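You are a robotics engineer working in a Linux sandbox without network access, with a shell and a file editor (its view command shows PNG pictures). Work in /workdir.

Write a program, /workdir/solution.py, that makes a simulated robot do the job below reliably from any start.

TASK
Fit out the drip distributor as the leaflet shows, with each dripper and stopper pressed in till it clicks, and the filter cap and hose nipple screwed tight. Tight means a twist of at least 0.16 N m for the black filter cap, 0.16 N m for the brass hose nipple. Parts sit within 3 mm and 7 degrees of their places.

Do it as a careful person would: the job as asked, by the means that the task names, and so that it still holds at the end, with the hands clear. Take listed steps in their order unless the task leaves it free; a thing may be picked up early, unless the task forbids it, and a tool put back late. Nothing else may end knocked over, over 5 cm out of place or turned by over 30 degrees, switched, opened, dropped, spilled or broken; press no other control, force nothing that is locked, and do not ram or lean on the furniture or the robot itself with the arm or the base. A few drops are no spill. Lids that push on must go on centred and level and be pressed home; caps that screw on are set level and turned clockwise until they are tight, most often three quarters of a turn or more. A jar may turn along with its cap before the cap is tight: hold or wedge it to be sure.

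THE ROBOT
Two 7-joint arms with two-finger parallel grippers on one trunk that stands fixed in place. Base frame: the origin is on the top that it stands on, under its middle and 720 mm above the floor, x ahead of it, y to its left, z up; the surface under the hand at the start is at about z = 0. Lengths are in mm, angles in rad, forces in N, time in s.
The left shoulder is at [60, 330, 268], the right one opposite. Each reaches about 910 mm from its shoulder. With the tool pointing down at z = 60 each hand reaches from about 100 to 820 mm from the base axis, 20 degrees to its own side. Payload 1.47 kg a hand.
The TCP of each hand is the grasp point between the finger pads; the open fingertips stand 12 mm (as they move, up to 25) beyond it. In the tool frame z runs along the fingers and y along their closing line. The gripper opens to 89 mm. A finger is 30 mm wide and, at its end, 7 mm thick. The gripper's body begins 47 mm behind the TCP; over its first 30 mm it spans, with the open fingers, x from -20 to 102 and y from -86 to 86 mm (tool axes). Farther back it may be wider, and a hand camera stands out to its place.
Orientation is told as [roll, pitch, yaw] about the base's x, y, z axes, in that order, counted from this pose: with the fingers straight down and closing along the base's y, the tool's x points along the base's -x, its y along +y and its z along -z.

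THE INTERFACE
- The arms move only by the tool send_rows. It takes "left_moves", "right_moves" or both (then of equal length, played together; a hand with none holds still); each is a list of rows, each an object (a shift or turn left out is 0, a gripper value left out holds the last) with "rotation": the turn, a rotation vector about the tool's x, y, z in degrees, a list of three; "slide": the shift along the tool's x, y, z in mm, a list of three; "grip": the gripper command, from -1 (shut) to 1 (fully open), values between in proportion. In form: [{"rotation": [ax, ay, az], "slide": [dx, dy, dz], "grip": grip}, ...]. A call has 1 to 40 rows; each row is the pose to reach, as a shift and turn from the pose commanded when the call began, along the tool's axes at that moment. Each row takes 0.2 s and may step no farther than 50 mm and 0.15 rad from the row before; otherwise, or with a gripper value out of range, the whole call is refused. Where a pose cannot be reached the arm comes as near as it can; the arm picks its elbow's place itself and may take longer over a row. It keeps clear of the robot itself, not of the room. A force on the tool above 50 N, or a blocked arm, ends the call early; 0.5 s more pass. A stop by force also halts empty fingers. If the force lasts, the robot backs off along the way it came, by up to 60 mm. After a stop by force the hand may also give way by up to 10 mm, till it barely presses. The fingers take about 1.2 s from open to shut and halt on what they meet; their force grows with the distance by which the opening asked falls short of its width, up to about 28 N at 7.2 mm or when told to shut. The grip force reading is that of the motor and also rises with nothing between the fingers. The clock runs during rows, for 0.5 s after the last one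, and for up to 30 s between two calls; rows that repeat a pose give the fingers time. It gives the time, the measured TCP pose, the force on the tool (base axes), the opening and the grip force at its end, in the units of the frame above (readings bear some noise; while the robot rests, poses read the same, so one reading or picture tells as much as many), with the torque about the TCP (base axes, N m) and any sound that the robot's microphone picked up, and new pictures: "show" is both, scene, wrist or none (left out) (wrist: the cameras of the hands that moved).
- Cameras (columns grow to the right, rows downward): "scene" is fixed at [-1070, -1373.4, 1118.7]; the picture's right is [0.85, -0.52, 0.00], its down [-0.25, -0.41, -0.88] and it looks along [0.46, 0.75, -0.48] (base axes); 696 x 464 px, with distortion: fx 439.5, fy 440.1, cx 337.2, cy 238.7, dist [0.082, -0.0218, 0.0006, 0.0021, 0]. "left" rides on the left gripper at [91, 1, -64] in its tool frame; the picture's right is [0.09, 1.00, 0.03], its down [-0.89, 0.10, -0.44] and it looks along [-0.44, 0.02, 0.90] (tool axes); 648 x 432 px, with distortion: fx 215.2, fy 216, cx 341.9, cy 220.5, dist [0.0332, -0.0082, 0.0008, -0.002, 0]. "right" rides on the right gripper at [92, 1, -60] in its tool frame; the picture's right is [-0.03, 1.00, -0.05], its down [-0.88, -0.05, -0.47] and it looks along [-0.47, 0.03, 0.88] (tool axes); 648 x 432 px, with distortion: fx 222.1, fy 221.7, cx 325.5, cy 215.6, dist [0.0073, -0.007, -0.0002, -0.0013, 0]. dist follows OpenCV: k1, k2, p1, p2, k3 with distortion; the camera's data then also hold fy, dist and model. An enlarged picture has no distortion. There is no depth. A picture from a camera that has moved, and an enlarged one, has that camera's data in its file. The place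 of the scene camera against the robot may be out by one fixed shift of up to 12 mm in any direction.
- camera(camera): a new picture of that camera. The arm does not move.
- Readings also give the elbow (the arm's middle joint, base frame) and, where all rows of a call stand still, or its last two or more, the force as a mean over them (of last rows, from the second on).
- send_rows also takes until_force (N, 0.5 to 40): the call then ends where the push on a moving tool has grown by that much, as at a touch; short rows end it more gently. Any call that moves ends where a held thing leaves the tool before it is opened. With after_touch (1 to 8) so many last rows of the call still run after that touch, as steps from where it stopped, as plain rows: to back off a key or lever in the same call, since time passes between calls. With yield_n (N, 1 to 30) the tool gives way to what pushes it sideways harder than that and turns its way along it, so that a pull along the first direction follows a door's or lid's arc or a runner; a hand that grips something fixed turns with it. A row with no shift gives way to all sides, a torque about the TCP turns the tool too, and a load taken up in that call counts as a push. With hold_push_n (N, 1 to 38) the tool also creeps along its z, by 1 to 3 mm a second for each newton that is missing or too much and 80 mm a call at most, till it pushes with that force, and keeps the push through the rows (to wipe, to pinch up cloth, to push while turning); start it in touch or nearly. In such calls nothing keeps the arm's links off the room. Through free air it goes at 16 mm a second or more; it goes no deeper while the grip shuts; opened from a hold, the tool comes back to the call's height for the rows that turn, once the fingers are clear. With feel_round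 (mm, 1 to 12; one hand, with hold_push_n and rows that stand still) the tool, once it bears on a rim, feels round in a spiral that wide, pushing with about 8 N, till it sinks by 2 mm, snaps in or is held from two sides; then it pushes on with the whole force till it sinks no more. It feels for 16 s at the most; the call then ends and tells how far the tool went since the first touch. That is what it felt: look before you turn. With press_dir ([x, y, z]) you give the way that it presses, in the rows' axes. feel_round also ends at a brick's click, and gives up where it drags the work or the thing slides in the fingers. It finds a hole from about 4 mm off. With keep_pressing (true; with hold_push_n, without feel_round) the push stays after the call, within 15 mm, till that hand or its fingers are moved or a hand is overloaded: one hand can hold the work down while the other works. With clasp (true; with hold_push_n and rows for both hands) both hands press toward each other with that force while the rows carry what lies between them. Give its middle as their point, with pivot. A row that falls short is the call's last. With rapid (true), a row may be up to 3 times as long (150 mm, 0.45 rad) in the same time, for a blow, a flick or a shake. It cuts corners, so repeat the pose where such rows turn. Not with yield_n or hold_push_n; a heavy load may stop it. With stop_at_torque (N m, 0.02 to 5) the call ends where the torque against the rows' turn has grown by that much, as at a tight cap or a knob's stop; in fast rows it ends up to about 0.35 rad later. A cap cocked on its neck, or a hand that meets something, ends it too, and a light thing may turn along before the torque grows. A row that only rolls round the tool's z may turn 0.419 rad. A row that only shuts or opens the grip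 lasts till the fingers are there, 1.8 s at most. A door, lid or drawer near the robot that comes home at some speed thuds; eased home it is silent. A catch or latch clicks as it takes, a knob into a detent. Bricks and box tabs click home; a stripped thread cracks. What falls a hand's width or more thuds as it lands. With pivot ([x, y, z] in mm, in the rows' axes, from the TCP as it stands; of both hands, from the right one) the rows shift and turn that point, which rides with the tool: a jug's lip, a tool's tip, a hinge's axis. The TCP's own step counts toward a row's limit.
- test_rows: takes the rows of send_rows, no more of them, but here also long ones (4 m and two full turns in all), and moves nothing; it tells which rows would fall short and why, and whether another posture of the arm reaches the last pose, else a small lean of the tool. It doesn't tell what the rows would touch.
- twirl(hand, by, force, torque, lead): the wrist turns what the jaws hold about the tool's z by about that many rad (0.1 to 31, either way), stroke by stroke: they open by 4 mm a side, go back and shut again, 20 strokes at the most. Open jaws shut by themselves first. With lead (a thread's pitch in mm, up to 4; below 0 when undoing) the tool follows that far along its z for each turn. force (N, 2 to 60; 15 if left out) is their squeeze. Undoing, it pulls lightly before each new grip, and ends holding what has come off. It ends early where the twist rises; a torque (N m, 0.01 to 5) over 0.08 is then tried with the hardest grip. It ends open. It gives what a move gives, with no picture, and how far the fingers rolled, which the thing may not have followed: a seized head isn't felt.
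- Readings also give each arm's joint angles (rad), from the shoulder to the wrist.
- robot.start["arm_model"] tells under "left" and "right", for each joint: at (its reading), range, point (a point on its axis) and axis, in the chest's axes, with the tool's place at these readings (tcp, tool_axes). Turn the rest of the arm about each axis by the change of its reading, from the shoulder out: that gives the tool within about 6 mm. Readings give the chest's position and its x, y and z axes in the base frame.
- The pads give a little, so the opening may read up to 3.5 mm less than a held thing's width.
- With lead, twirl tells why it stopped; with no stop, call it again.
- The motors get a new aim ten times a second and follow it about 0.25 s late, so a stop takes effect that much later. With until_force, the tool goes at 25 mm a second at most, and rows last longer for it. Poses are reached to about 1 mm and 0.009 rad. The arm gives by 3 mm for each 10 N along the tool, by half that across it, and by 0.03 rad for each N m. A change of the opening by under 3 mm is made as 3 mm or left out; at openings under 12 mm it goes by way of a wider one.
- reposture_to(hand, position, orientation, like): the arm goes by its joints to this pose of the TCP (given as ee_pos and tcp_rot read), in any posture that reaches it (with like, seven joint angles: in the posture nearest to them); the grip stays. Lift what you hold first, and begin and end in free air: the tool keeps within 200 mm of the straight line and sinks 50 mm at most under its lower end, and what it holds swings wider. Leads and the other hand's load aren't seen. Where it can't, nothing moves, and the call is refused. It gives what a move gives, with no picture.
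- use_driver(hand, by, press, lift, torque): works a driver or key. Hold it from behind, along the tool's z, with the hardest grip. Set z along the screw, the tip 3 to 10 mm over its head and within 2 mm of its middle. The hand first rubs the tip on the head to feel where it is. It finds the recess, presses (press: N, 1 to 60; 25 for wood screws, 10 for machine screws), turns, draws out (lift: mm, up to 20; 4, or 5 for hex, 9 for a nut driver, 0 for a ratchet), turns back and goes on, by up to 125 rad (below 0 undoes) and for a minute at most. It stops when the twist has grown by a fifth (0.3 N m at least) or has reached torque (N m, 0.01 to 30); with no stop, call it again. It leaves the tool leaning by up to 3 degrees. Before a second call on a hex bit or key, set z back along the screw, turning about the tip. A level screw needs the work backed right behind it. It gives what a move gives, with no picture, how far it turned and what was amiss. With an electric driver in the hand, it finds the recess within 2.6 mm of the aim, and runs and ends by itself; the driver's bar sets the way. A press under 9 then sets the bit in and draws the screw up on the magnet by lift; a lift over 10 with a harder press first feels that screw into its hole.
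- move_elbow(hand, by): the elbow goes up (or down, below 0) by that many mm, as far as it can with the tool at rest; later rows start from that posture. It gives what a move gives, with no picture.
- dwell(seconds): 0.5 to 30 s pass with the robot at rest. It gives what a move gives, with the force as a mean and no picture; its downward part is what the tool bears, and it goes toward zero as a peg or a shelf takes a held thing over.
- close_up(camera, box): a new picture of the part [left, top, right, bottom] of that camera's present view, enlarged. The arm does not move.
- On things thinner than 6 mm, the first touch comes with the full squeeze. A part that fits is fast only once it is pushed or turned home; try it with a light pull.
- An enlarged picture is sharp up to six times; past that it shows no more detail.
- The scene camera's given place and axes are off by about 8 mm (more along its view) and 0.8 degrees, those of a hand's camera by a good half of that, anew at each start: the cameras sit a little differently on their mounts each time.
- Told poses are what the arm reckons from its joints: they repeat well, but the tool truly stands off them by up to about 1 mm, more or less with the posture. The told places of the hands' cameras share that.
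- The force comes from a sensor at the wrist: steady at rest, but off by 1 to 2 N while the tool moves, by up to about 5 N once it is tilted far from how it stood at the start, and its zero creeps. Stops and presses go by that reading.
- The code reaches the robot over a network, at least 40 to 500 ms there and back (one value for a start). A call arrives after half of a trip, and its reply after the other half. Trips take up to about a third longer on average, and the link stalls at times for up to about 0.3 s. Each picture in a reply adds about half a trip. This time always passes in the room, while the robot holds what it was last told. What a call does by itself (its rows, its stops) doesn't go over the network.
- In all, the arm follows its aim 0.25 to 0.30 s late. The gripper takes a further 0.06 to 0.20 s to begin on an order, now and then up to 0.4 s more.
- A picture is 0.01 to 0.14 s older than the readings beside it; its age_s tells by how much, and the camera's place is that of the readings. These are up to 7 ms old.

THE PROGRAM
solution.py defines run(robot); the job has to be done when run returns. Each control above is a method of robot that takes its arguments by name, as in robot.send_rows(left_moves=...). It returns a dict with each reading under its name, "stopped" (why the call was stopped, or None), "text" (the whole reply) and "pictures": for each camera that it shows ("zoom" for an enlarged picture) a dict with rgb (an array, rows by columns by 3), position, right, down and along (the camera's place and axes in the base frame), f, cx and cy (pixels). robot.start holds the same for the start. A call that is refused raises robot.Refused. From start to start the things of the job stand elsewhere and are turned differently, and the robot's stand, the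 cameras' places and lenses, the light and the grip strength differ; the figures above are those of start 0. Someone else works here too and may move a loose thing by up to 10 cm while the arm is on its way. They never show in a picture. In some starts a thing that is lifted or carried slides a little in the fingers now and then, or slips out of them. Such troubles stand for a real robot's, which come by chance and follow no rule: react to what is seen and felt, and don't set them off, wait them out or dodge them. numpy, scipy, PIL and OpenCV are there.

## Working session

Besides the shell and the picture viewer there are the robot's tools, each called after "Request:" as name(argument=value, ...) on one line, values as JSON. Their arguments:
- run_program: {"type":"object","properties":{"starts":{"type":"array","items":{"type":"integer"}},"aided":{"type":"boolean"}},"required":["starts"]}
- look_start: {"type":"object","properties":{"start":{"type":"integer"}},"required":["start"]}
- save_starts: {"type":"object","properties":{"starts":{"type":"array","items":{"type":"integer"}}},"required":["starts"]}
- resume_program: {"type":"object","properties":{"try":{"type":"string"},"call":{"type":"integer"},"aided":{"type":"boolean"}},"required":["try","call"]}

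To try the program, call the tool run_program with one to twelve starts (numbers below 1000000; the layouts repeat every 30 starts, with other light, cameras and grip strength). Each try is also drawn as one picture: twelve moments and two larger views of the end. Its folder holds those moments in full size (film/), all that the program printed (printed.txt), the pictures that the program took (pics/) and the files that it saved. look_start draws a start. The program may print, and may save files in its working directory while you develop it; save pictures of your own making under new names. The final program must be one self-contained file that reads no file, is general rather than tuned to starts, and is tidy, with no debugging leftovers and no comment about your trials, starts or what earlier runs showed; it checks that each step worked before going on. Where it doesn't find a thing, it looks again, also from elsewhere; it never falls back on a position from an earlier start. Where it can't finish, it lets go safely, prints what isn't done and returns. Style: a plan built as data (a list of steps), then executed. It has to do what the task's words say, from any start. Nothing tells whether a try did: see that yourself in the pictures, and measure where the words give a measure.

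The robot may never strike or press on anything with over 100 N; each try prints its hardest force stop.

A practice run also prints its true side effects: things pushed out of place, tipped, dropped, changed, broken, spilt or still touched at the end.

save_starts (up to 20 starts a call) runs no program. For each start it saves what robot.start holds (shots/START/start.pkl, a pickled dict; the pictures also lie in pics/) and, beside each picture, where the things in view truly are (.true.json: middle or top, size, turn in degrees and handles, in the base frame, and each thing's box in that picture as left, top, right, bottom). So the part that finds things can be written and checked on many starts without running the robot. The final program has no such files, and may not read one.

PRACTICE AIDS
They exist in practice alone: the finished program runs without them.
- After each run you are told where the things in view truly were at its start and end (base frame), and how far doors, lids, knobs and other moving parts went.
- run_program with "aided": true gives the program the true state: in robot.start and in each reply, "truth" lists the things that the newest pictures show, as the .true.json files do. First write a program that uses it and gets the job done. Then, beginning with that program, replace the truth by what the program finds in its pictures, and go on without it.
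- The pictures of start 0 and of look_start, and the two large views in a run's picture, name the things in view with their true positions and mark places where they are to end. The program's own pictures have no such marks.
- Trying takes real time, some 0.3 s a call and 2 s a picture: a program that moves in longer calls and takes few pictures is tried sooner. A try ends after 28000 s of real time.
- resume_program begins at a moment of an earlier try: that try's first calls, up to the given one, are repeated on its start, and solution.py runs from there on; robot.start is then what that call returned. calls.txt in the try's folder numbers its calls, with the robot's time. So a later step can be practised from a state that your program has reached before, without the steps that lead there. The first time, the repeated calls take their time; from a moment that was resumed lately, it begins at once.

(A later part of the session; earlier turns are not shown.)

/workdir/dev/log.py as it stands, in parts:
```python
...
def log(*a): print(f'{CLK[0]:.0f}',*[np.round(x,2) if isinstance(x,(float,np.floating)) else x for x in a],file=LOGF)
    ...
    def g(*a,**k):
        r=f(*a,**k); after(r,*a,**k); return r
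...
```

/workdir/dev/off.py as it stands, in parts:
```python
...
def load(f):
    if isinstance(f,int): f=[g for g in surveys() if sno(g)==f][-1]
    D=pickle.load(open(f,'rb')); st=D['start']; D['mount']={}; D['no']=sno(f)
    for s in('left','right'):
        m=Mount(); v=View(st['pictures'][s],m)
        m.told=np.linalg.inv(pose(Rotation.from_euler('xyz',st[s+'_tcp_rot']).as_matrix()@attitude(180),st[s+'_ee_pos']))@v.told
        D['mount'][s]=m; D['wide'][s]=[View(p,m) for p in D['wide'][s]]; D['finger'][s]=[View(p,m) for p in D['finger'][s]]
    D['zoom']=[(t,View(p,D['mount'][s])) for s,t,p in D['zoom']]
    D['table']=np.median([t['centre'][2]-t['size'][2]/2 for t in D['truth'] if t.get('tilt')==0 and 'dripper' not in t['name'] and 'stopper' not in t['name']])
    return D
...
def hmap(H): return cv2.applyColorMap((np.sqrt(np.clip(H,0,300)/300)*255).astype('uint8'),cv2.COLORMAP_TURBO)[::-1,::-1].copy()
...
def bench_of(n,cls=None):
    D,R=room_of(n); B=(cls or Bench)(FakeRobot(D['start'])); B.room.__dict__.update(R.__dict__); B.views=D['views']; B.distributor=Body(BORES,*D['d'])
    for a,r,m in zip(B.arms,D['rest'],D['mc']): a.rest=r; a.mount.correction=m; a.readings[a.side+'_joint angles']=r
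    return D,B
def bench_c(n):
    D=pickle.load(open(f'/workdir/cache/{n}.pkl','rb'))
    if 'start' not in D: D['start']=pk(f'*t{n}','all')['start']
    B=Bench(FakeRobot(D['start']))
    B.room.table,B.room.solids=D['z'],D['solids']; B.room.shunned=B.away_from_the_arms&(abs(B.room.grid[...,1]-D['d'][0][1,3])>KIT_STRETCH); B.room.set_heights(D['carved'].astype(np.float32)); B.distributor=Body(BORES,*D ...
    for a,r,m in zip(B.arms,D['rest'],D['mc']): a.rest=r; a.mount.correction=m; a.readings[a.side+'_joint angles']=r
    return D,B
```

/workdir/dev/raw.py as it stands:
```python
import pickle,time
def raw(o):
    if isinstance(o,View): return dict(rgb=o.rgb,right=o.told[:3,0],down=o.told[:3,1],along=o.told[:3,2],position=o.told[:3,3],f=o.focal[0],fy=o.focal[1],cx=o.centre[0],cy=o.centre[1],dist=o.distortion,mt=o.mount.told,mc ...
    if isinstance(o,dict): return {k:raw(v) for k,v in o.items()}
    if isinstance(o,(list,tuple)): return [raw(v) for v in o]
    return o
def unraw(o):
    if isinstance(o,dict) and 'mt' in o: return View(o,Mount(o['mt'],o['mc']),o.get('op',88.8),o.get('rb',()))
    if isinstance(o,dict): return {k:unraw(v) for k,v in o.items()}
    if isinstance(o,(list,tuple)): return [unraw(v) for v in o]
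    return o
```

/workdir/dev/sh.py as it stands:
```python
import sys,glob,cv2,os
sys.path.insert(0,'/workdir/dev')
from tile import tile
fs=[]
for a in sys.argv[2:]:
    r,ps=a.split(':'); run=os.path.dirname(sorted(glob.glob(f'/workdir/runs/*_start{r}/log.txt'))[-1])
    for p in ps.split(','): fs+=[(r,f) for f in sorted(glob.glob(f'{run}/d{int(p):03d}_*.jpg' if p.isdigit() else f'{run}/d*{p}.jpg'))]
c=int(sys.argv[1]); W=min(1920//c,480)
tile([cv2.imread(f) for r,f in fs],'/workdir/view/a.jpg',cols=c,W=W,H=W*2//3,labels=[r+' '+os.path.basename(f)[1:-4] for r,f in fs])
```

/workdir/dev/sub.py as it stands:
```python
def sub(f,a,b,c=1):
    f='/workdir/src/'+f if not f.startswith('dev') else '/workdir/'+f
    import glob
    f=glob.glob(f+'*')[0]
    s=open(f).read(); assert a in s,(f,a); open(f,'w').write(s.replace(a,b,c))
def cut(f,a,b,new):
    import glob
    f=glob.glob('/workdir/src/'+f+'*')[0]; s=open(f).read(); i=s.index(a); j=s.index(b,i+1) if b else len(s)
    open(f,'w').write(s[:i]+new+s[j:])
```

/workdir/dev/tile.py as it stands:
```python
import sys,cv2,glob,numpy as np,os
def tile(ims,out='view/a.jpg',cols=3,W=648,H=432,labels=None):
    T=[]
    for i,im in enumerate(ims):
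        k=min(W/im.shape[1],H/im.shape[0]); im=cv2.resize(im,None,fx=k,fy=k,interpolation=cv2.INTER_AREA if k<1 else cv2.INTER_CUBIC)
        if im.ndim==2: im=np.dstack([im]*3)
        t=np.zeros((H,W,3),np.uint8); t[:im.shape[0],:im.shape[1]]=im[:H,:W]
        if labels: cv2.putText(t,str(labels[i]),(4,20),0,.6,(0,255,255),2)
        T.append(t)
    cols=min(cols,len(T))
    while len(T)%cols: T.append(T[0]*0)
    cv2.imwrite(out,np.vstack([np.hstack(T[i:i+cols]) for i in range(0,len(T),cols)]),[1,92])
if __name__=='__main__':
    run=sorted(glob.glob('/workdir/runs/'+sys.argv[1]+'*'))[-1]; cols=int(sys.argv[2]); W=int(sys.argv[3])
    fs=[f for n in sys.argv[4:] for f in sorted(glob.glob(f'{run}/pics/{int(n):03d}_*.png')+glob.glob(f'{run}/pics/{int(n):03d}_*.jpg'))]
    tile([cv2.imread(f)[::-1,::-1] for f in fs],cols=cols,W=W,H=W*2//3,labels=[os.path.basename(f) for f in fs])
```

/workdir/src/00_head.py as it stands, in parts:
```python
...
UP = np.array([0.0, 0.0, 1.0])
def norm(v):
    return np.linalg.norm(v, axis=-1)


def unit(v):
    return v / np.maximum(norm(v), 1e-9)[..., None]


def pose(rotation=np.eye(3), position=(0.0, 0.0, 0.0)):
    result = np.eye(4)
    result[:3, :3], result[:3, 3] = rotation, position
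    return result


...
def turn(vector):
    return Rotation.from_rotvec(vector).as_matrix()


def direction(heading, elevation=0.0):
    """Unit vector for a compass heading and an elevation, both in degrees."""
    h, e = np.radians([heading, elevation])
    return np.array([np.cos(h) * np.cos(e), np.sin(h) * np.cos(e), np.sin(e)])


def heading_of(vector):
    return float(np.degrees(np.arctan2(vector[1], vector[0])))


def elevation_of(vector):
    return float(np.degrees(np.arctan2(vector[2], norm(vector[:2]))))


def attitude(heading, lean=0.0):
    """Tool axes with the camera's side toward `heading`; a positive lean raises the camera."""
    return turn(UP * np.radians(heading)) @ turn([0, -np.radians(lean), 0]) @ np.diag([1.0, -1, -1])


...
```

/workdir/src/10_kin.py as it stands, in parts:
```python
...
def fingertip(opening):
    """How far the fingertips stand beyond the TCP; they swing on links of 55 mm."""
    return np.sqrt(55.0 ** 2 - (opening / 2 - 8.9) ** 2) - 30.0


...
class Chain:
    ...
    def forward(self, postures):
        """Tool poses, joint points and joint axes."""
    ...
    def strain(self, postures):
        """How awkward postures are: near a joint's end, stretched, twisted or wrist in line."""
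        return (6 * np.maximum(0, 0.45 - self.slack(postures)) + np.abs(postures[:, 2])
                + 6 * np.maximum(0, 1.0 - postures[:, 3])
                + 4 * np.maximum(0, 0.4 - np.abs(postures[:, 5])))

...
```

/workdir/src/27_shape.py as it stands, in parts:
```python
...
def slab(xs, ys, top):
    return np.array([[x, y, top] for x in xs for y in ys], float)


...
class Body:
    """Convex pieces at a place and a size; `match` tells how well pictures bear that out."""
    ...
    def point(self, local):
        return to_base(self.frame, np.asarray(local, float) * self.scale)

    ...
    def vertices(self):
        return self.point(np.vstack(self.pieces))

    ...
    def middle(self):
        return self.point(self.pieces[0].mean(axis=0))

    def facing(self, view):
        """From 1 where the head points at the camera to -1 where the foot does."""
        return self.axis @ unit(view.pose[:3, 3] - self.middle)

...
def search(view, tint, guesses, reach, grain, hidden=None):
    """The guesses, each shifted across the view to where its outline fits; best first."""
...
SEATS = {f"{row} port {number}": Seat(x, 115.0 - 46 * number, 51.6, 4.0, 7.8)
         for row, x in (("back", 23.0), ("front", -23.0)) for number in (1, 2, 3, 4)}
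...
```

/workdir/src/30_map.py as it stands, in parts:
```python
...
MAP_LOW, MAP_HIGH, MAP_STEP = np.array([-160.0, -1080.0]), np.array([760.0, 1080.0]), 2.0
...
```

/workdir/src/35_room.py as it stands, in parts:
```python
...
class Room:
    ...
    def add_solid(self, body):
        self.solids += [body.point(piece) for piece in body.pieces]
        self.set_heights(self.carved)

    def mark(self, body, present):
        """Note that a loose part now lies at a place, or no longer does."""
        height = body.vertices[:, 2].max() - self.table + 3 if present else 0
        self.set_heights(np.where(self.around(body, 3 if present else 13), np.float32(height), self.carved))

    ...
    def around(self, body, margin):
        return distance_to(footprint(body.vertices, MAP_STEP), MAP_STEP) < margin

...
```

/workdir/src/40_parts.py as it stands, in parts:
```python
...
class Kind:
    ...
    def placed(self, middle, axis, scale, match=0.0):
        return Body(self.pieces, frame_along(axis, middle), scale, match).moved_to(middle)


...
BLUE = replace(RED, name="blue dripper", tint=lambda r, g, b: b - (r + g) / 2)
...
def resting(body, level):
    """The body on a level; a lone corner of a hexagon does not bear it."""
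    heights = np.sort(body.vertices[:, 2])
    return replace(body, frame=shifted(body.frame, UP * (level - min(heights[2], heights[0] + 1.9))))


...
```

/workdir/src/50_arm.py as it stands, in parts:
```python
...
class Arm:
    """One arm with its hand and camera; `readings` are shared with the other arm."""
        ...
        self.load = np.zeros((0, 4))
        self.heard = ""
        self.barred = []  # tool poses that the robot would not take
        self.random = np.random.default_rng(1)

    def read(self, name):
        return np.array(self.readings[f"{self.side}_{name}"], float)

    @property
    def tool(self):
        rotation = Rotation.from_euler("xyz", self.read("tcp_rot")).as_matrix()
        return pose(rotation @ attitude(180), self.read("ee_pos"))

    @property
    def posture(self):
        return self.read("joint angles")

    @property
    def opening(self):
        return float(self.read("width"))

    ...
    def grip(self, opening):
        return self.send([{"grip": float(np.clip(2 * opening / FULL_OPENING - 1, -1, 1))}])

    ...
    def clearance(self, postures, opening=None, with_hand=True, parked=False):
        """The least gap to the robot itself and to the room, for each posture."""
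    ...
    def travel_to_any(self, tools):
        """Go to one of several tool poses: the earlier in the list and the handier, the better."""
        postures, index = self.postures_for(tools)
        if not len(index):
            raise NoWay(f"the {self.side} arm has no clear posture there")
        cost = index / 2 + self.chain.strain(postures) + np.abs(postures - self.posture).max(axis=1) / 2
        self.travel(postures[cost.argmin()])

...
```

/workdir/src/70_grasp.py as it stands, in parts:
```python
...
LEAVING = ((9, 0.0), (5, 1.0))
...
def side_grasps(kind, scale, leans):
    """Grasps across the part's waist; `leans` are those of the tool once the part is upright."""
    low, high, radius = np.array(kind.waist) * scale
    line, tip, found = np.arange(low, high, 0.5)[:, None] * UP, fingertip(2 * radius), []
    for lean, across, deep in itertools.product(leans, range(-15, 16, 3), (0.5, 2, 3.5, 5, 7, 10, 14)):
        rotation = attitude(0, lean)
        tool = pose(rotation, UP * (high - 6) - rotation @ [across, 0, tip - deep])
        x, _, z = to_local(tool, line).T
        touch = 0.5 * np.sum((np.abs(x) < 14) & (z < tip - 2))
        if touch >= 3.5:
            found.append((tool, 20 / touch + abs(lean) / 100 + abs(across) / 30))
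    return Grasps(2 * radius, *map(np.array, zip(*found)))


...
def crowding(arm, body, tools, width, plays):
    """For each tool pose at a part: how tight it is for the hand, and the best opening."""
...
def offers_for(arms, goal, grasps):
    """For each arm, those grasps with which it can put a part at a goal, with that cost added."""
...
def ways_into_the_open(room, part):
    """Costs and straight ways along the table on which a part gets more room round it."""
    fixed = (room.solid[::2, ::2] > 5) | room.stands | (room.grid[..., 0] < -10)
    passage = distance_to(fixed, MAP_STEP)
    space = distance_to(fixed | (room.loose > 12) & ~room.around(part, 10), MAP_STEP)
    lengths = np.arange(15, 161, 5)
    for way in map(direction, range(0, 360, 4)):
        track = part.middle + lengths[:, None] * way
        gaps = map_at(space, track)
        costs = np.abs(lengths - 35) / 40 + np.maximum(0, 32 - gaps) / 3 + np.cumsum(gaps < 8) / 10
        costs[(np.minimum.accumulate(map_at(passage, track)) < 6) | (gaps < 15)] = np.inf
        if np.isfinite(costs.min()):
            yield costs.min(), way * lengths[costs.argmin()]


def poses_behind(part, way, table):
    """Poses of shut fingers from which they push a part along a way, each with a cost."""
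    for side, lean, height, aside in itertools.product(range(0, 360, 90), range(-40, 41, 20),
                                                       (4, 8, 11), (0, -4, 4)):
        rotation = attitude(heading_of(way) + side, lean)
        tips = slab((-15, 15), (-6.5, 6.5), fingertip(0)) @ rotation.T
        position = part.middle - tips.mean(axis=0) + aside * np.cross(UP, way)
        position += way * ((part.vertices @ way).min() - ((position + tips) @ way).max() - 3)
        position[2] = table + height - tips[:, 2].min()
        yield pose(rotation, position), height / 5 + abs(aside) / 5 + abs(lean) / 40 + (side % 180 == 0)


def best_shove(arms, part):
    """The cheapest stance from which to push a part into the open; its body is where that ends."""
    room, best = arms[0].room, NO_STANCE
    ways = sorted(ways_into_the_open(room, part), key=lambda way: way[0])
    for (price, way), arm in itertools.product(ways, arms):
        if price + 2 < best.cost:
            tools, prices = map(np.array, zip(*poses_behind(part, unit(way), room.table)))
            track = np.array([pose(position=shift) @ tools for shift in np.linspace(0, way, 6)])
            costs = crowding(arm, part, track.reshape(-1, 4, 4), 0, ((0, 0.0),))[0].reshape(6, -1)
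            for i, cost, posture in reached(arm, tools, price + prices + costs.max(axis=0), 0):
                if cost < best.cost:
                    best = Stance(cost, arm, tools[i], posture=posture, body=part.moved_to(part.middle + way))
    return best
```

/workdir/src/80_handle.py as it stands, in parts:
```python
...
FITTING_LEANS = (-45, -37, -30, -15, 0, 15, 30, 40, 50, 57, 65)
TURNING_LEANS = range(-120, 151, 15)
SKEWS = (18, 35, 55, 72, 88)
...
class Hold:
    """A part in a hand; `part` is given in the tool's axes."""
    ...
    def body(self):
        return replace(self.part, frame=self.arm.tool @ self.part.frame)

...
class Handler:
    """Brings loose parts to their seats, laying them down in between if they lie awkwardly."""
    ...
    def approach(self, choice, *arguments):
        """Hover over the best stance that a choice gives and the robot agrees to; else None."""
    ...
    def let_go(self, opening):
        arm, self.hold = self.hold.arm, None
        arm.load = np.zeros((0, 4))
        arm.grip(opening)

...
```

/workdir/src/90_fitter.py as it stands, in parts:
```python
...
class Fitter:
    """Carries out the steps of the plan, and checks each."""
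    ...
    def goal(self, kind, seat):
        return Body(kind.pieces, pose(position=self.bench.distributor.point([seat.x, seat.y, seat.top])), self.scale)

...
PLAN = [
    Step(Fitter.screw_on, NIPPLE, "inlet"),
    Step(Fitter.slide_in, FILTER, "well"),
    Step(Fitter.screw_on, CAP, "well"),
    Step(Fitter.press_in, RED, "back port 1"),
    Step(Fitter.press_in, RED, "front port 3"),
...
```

```bash
cd /workdir && sed -i 's/postures, index = self.postures_for(tools)$/postures, index = self.postures_for(tools, 16)/' src/50_arm.py; cat > dev/lg.sh <<'E'
awk -v a=$2 -v b=$3 '$1>=a&&$1<=b' $(ls -d /workdir/runs/*_start$1/log.txt | tail -1) | grep -v -e carry -e 'no way there' | tr -s ' ' | cut -c1-${4:-140}
E
sh dev/lg.sh 48 3400 3530; sh dev/lg.sh 48 2360 2440 190; echo; sh dev/lg.sh 44 640 720; sh dev/lg.sh 45 270 380 170; sh dev/lg.sh 45 590 660
```

```text
3403 took -0.24
3413 TROUBLE DROP [410. 296. 88.]
3416 TROUBLE d
3435 identify white stopper [402.8 305.6 2.2] [393.6 339.1 -0.8] h171 e-90 m1.00 #144
3435 choose left 7.13 rough phi150 skew-0 play16
3444 hover [-0.6 -0.1 0. ] [ 0. -0. -0.] m0.71 s-0.04 #145
3444 TROUBLE the white stopper is no longer where it was
3462 identify white stopper [393.6 339.1 -0.8] None #146
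3473 identify white stopper [344. 318. 6.2] [345.2 318.6 -0.8] h-37 e-90 m1.00 #147
3473 choose right 7.2 rough phi150 skew0 play16
3493 hover [ 0.8 -1.4 0. ] [-0. 0. -0.] m0.98 s0.70 #148
3502 took -0.35
3502 hand [ 0.5 -0.1 0.5] [ 0. 5.8 -0. ] m0.85 s0.89 #149
3516 touch 3 [0. 0.1 4.3]
3520 laid
2375 identify blue dripper [ 98. 234. 8.3] [ 92.8 237.2 4.3] h157 e0 m0.97 #98
2375 choose left 13.67 rough phi70 skew88 play6
2381 barred left [ 89.4 228.2 79.3]
2381 choose left 14.1 rough phi-70 skew-88 play6
2381 barred left [ 89.4 228.2 79.3]
2381 choose left 14.95 rough phi-130 skew88 play16
2418 TROUBLE the left hand fell short
2427 TROUBLE the left hand fell short
2436 TROUBLE the left hand fell short

646 hover [-0.4 -0.6 -0.1] [ 0. -0. 0.] m0.83 s0.40 #18
655 took 0.06
655 hand [0.4 0.2 0.4] [ 0.1 -1.2 0. ] m0.72 s0.37 #19
660 TROUBLE DROP [244. -85. 175.]
664 TROUBLE d
693 identify filter cap [241.4 -85.2 16.2] None #20
704 identify filter cap [120. -2. 20.2] [119.8 -0.4 20.5] h178 e-90 m0.78 #21
704 choose left 6.37 rough phi150 skew0 play16
272 took 0.03
272 hand [0.1 0.3 0.3] [-0.2 -0.3 0.1] m0.92 s0.50 #10
281 hand [-0.2 0.2 0.1] [-0.1 0.8 0. ] m0.88 s0.49 #11
281 seat [-0.3 -2. 1.1] #12
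288 touch 4 [ 0.1 0.1 14.7]
306 push 9 {'feel_round': 4} [ 236.1 -204.2 70.1] [-0.4 0.6 9.5] [0.5, 0.3, -2.3]
329 over right -45 0
341 twirl [ 222.4 -218.7 70.6] -95 16 24.8 [ 4.2 -15.6 0. ] -0.01 
347 TROUBLE the right hand fell short
363 over right 45 0
366 touch 3 [-0.1 0. 14.3]
366 height 7.28
372 over right 30 0
590 hover [-2. -1.6 0.1] [-0. -0. 0.] m0.88 s0.41 #15
596 took 0.14
596 hand [-0.4 0.1 -0.2] [ 0. 2.1 -0. ] m0.90 s0.52 #16
600 TROUBLE DROP [ 275. -246. 168.]
604 TROUBLE d
626 identify mesh filter [ 271. -248.8 22.1] None #17
636 identify mesh filter [ 366. -654. 26.] None #18
644 identify mesh filter [ 314. -518. 26.] None #19
653 identify mesh filter [ 510. -500. 26.] None #20
```

```bash
cd /workdir && sh dev/lg.sh 44 705 800 | head -12; sh dev/lg.sh 45 380 470 170; python dev/sh.py 5 48:144,145,149,150 44:21,22,23,24 45:17 37:$(grep -a 'identify blue' runs/041_start37/log.txt | sed -n 2p | sed 's/.*#//') 45:$(grep -a 'identify green' runs/041_start45/log.txt | tail -1 | sed 's/.*#//'); grep -a 'identify green' runs/041_start45/log.txt | tail -1;  grep -a 'identify blue' runs/041_start37/log.txt | sed -n 2p
```

```text
725 hover [ 8.7 1.7 -0.1] [-0.1 -0. 0. ] m0.59 s0.51 #22
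725 TROUBLE the filter cap is no longer where it was
755 identify filter cap [119.8 -0.4 20.5] [119.2 -0.9 20.5] h-163 e-89 m0.79 #23
755 choose left 8.62 rough phi135 skew0 play16
777 hover [12.9 8.6 -0.1] [ 0. 0. -0.] m0.68 s0.26 #24
777 TROUBLE the filter cap is no longer where it was
383 twirl [ 225.5 -216.3 70.6] 3 16 27.9 [13.5 -9.1 -0.4] 0.07 
389 TROUBLE the right hand fell short
401 over right -90 0
405 touch 3 [ 0.4 0.2 13.6]
405 height 6.58
418 over right -90 0
428 twirl [ 222.9 -216.2 70.5] -121 16 28.3 [ 0.3 -0.5 -0.1] 0.0 
438 twirl [ 222.9 -216.3 71.2] -120 16 28.3 [ 0.3 -4.3 0.3] 0.03 
447 twirl [ 222.3 -217. 70.3] -120 16 28.3 [-2.9 -3.8 1.1] 0.03 
457 twirl [ 222.9 -215.8 70.6] -120 16 28.3 [ 0.7 -0.6 -0.2] 0.04 
466 twirl [ 223.1 -215.9 71.3] -120 16 28.3 [-0.3 -4.1 0.4] 0.03 
3211 identify green dripper [ 271.7 -512.7    4.5] [ 271.6 -512.5    4.5] h-140 e0 m0.95 #220
1900 identify blue dripper [133.1 136.5  15.4] [137.1 154.4  36.1] h-160 e0 m0.94 #91
```

View /workdir/view/a.jpg

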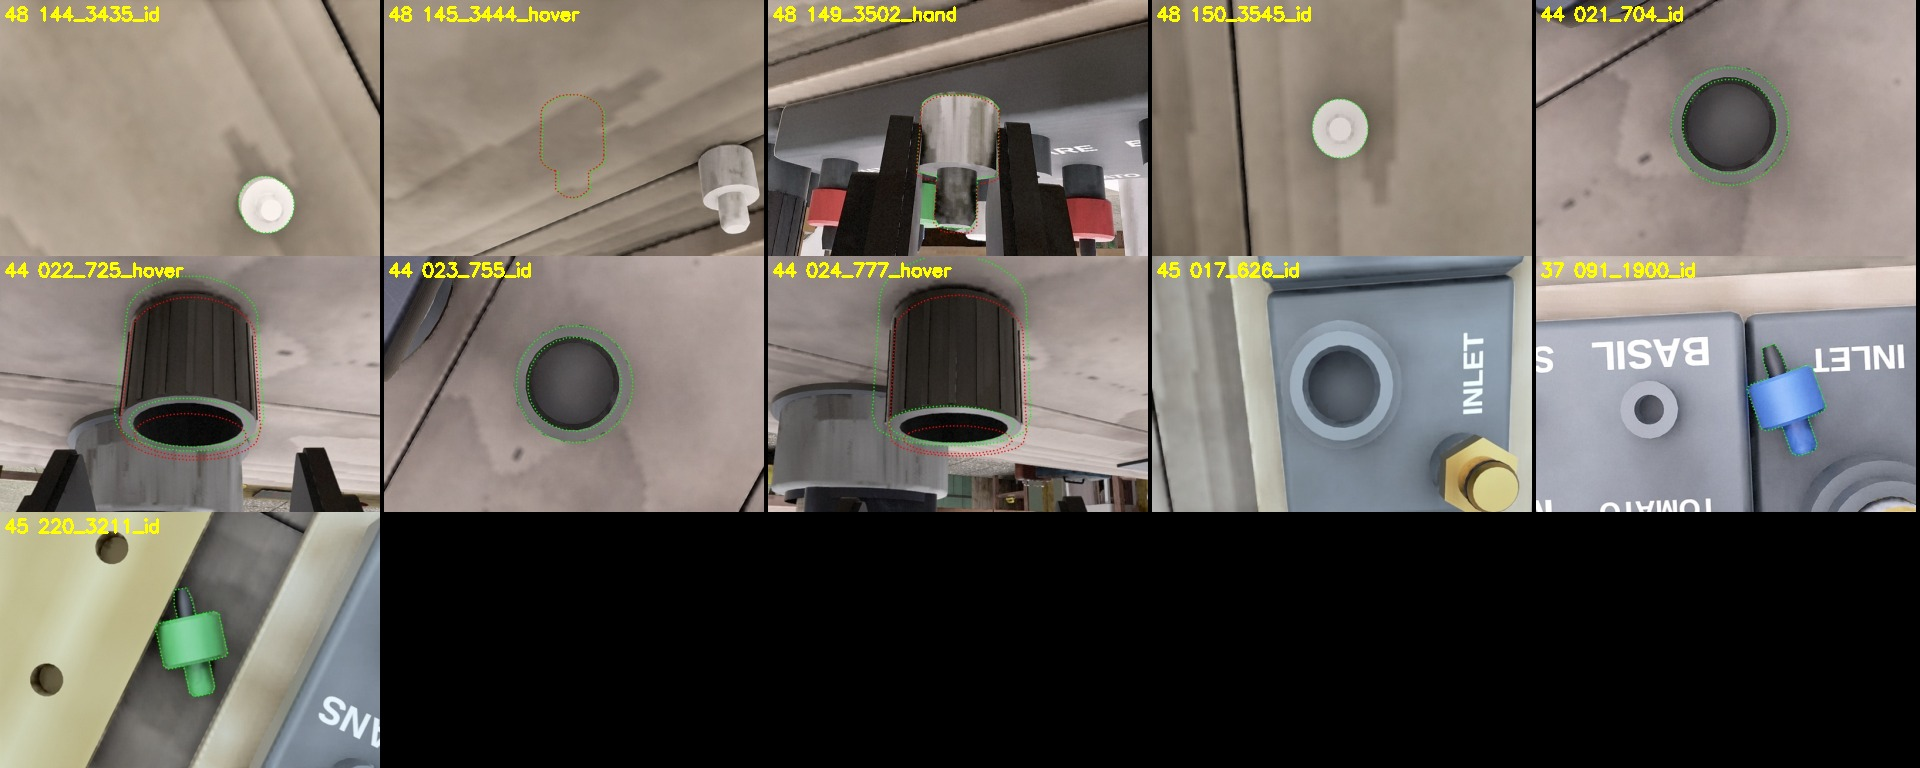

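```bash
cd /workdir && cat > /tmp/e.py <<'E'
exec(open('dev/sub.py').read())
sub('80','range(-120, 151, 15)','range(-165, 181, 15)')
sub('70','found.append((tool, 20 / touch + abs(lean) / 100 + abs(across) / 30))','''cannot_lay_it_flat = abs(lean) > 140
            found.append((tool, 20 / touch + abs(lean) / 100 + abs(across) / 30 + 4 * cannot_lay_it_flat))''')
sub('70','''    fixed = (room.solid[::2, ::2] > 5) | room.stands | (room.grid[..., 0] < -10)
''','''    level = part.bottom - room.table
    fixed = (room.solid[::2, ::2] > level + 5) | room.stands | (room.grid[..., 0] < min(-10, part.middle[0] - 10))
''')
sub('70','(room.loose > 12)','(room.loose > level + 12)')
sub('70','def poses_behind(part, way, table)','def poses_behind(part, way)')
sub('70','position[2] = table + height','position[2] = part.bottom + height')
sub('70','unit(way), room.table)','unit(way))')
sub('27','''    def facing''','''    @property
    def bottom(self):
        return self.vertices[:, 2].min()

    def facing''')
E
python /tmp/e.py; cat >> dev/off.py <<'E'
def fit_upto(B,n):
    for st in PLAN[:n]:
        s=SEATS[st.seat]; g=Body(st.part.pieces,pose(position=B.distributor.point([s.x,s.y,s.top])),B.distributor.scale); B.room.add_solid(g); B.room.fitted=np.vstack([B.room.fitted,[*g.point(UP*7),st.part.waist[2]]])
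def pics(run,B,t0,t1):
    import json; out=[]
    for l in open(f'/workdir/runs/{run}/calls.txt'):
        w=l.split()
        if len(w)>3 and w[0].isdigit() and t0<=float(w[1])<=t1:
            for f in glob.glob(f'/workdir/runs/{run}/pics/{int(w[0]):03d}_*.png'):
                j=json.load(open(f[:-3]+'json')); j['rgb']=cv2.imread(f)[:,:,::-1]; out.append((f,j))
    return out
E
cat > dev/t17.py <<'E'
exec(open('/workdir/dev/off.py').read())
def go(B,p):
    t=time.time(); s=best_shove(B.arms,p); print(round(time.time()-t,1),len(list(ways_into_the_open(B.room,p))),s.cost,s.arm and (s.arm.side,s.body.middle-p.middle,heading_of(s.tool[:3,0]),elevation_of(s.tool[:3,0]),s.tool[:3,3]))
D,B=bench_c(37); fit_upto(B,6); go(B,BLUE.placed(np.array([137.1,154.4,36.1]),direction(-160),B.distributor.scale))
D,B=bench_c(45); fit_upto(B,8); p=BLUE.placed(np.array([271.6,-512.5,4.5]),direction(-140),B.distributor.scale); go(B,p); print(list(ways_into_the_open(B.room,p)))
R=B.room; H=np.maximum(R.solid[::2,::2],R.loose); im=hmap(H)[::-1,::-1].copy(); im[R.around(p,1)]=255
i,j=((p.middle[:2]-MAP_LOW)/2).astype(int); cv2.imwrite('view/a.jpg',cv2.resize(im[i-70:i+70,j-70:j+70][::-1,::-1],(420,420),interpolation=0))
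Z=[];import re
for f in glob.glob('runs/041*/log.txt'):
    for l in open(f):
        if 'carry' in l: Z+=eval(l.split('carry')[1])
Z=np.array(Z); print(len(Z),np.percentile(Z[:,2],[25,50,75,90,97]),np.mean(Z[:,0]<0),np.mean(Z[:,0]>520))
print([f for f,j in pics('041_start45',B,620,627)])
E
python dev/t17.py; ls runs/041_start45/pics | sed -n 100,104p
```

```text
2.4 28 inf None
0.9 10 inf None
[(np.float64(8.443733310699463), array([110.,   0.,   0.])), (np.float64(7.077066898345947), array([109.73,   7.67,   0.  ])), (np.float64(5.754133701324463), array([103.98,  14.61,   0.  ])), (np.float64(3.760334014892578), array([102.71,  21.83,   0.  ])), (np.float64(2.0916015625), array([100.93,  28.94,   0.  ])), (np.float64(5.833333492279053), array([-14.67,   3.12,   0.  ])), (np.float64(2.785400390625), array([-103.98,   14.61,    0.  ])), (np.float64(3.083333373069763), array([-104.74,    7.32,    0.  ])), (np.float64(3.485401153564453), array([-105.,    0.,    0.])), (np.float64(4.779134035110474), array([-109.73,   -7.67,    0.  ]))]
2091 [116. 205. 321. 415. 548.] 0.015781922525107604 0.2305117168818747
['/workdir/runs/041_start45/pics/391_right.png', '/workdir/runs/041_start45/pics/392_zoom.png', '/workdir/runs/041_start45/pics/395_right.png']
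1098_right.png
1099_zoom.json
1099_zoom.png
109_zoom.json
109_zoom.png
```

View /workdir/view/a.jpg

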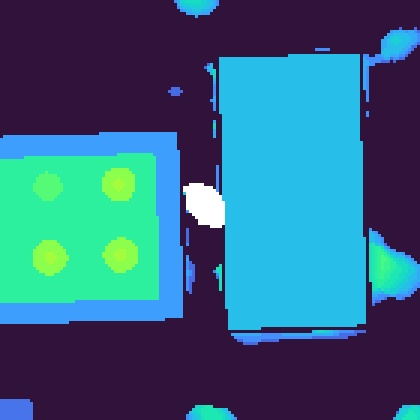

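```bash
cd /workdir && cat > /tmp/e.py <<'E'
exec(open('dev/sub.py').read())
cut('70','def poses_behind','def best_shove','''def poses_behind(part, way):
    """Poses of shut fingers from which they push a part along a way, each with a cost."""
    middle, rear, bottom = part.middle, (part.vertices @ way).min() - 3, part.bottom
    across = np.cross(UP, way)
    for side, lean, tip in itertools.product(range(0, 360, 90), range(-40, 41, 20), (0, -0.3, 0.3)):
        rotation = attitude(heading_of(way) + side, lean) @ turn([tip, 0, 0])
        ends = slab((-15, 15), (-6.5, 6.5), fingertip(0)) @ rotation.T
        position = middle - ends.mean(axis=0)
        position += way * (rear - ((position + ends) @ way).max())
        position[2] = bottom - ends[:, 2].min()
        for height, aside in itertools.product((4, 8, 11), (0, -4, 4)):
            yield (pose(rotation, position + height * UP + aside * across),
                   height / 5 + abs(aside) / 5 + abs(lean) / 40 + (side % 180 == 0))


''')
sub('70','itertools.product(ways, arms)','itertools.product(ways[:12] + ways[12::4], arms)')
E
python /tmp/e.py; python dev/t17.py | head -2;  grep -a -B9 'DROP \[\(519\|549\|627\| -7\|-126\)' runs/041*/log.txt | grep -a -e carry -e choose -e DROP | cut -c10-150
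```

```text
3.3 28 inf None
1.9 10 10.95213989241431 ('right', array([-105.,    0.,    0.]), -1.4033418597069752e-14, 19.999999999999996, array([ 296.62, -515.67,   34.  ]))
start37/log.txt-645  choose left 3.4 direct phi57 skew-0 play16
start37/log.txt-674   carry [[14.0, 195.0, 92.0], [-125.0, 78.0, 240.0], [-150.0, 79.0, 507.0]]
start37/log.txt:676 TROUBLE DROP [-126.   77.  244.]
start37/log.txt-1182  choose right 8.76 rough phi110 skew-88 play16
start37/log.txt-1201   carry [[11.0, -183.0, 83.0], [14.0, -79.0, 246.0], [7.0, -88.0, 433.0]]
start37/log.txt-1203   carry [[7.0, -88.0, 433.0], [15.0, -36.0, 816.0], [60.0, -332.0, 1053.0]]
start37/log.txt:1205 TROUBLE DROP [ -7.  -4. 669.]
start44/log.txt-1697  choose left 7.98 direct phi-37 skew-0 play10
start44/log.txt-1735   carry [[351.0, -276.0, 82.0], [374.0, -163.0, 309.0], [310.0, 2.0, 438.0]]
start44/log.txt-1739   carry [[310.0, 2.0, 438.0], [565.0, 84.0, 535.0], [358.0, 299.0, 455.0]]
start44/log.txt-1739   carry [[310.0, 2.0, 438.0], [368.0, -21.0, 458.0], [425.0, -27.0, 482.0]]
start44/log.txt-1741   carry [[425.0, -27.0, 482.0], [476.0, -17.0, 505.0], [518.0, 7.0, 523.0]]
start44/log.txt:1743 TROUBLE DROP [519.   8. 523.]
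start48/log.txt-904  choose left 3.55 direct phi-37 skew0 play16
start48/log.txt-929   carry [[378.0, 313.0, 78.0], [519.0, 256.0, 266.0], [510.0, 153.0, 536.0]]
start48/log.txt-934   carry [[510.0, 153.0, 536.0], [630.0, 184.0, 490.0], [550.0, 277.0, 328.0]]
start48/log.txt-934   carry [[510.0, 153.0, 536.0], [588.0, 151.0, 529.0], [630.0, 184.0, 490.0]]
start48/log.txt:936 TROUBLE DROP [549. 148. 535.]
start50/log.txt-3098  choose left 5.77 direct phi-37 skew0 play16
start50/log.txt-3119   carry [[392.0, 202.0, 75.0], [415.0, 203.0, 195.0], [392.0, 202.0, 315.0]]
start50/log.txt-3122   carry [[392.0, 202.0, 315.0], [666.0, 283.0, 336.0], [309.0, 248.0, 234.0]]
start50/log.txt:3124 TROUBLE DROP [627. 199. 348.]
```

```bash
cd /workdir && cat > dev/t22.py <<'E'
exec(open('/workdir/dev/off.py').read())
import re
def setq(a,q):
    t=a.chain.forward(q)[0][0]; a.readings[a.side+'_joint angles']=q; a.readings[a.side+'_ee_pos']=t[:3,3]; a.readings[a.side+'_tcp_rot']=Rotation.from_matrix(t[:3,:3]@attitude(180)).as_euler('xyz')
TR=[]
def hop(a,s,e):
    if len(a.load): TR[-1].append(a.chain.forward(np.linspace(s,e,int(np.abs(e-s).max()*10)+2))[0][:,:3,3])
    setq(a,e)
Arm._hop=hop; Arm.reaches=lambda a,t:True
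Arm.grip=lambda a,o:a.readings.__setitem__(a.side+'_width',o)
def take(H,k,s):
    held=replace(s.body,frame=np.linalg.inv(s.tool)@s.body.frame); H.hold=Hold(s.arm,k,held,s.width,elevation_of(s.body.axis)); s.arm.grip(s.width)
    s.arm.load=np.array([[*held.point(UP*z),k.waist[2]] for z in(k.foot+6,k.head-6)]); H.room.mark(s.body,False); TR.append([])
CR=[]
for run in sys.argv[1:]:
    D,B=bench_c(int(run[-2:])); H=Handler(B); sc=H.scale
    for a in B.arms: setq(a,a.rest)
    for st,txt in zip(PLAN,open(f'runs/{run}/log.txt').read().split('STEP')[1:]):
        m=re.search(r'identify .*\] \[(.*)\] h(\S+) e(\S+)',txt); k=st.part
        p=k.placed(np.array(m[1].split(),float),direction(float(m[2]),float(m[3])),sc); g=Fitter.goal(types.SimpleNamespace(bench=B,scale=sc),k,SEATS[st.seat]); det=3.
        for i in range(5):
            of=list(offers_for(B.arms,g,side_grasps(k,sc,FITTING_LEANS))); s=H.approach(H.choose,k,p,of,det)
            if not s: break
            take(H,k,s); t=s.direct and H.approach(best_stance,H.hold.offers,g,LEAVING)
            if t: CR.append([crowding(t.arm,g,t.tool[None],t.width,LEAVING)[0][0],t.arm.chain.strain(t.posture[None])[0],t.arm.clearance(t.posture,with_hand=False)[0]]); H.let_go(40); break
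            t=H.approach(H.resting_place,of); H.let_go(40); p=resting(t.body,B.room.table); det*=1.6
        B.room.add_solid(g)
T=[np.vstack(t) for t in TR if t]; A=np.vstack(T)
print(len(T),'maxz',np.percentile([t[:,2].max() for t in T],[25,50,75,90,100]),'len',np.mean([norm(np.diff(t,axis=0)).sum() for t in T]).round(),'time',len(A)/len(T),'z>260',np.sum(A[:,2]>260)/len(T),'x>520',np.sum(A[:,0]>520)/len(T),'x<0',np.sum(A[:,0]<0)/len(T),np.mean(CR,0),np.mean(np.array(CR)[:,2]<20))
E
R1="039_start39 039_start40 039_start43"; R2="039_start41 039_start42 030_start35"; (time python dev/t22.py $R1) 2>&1 | grep -v -e user -e sys & python dev/t22.py $R2; wait
```

```text
54 maxz [126.28 141.91 362.19 433.37 595.24] len 571.0 time 30.314814814814813 z>260 10.407407407407407 x>520 6.074074074074074 x<0 0.018518518518518517 [ 0.12  0.07 96.86] 0.0

real	5m18.198s
54 maxz [ 91.6  195.05 443.59 564.5  877.58] len 732.0 time 29.925925925925927 z>260 10.5 x>520 3.759259259259259 x<0 0.037037037037037035 [  0.12   0.08 115.71] 0.030303030303030304
```

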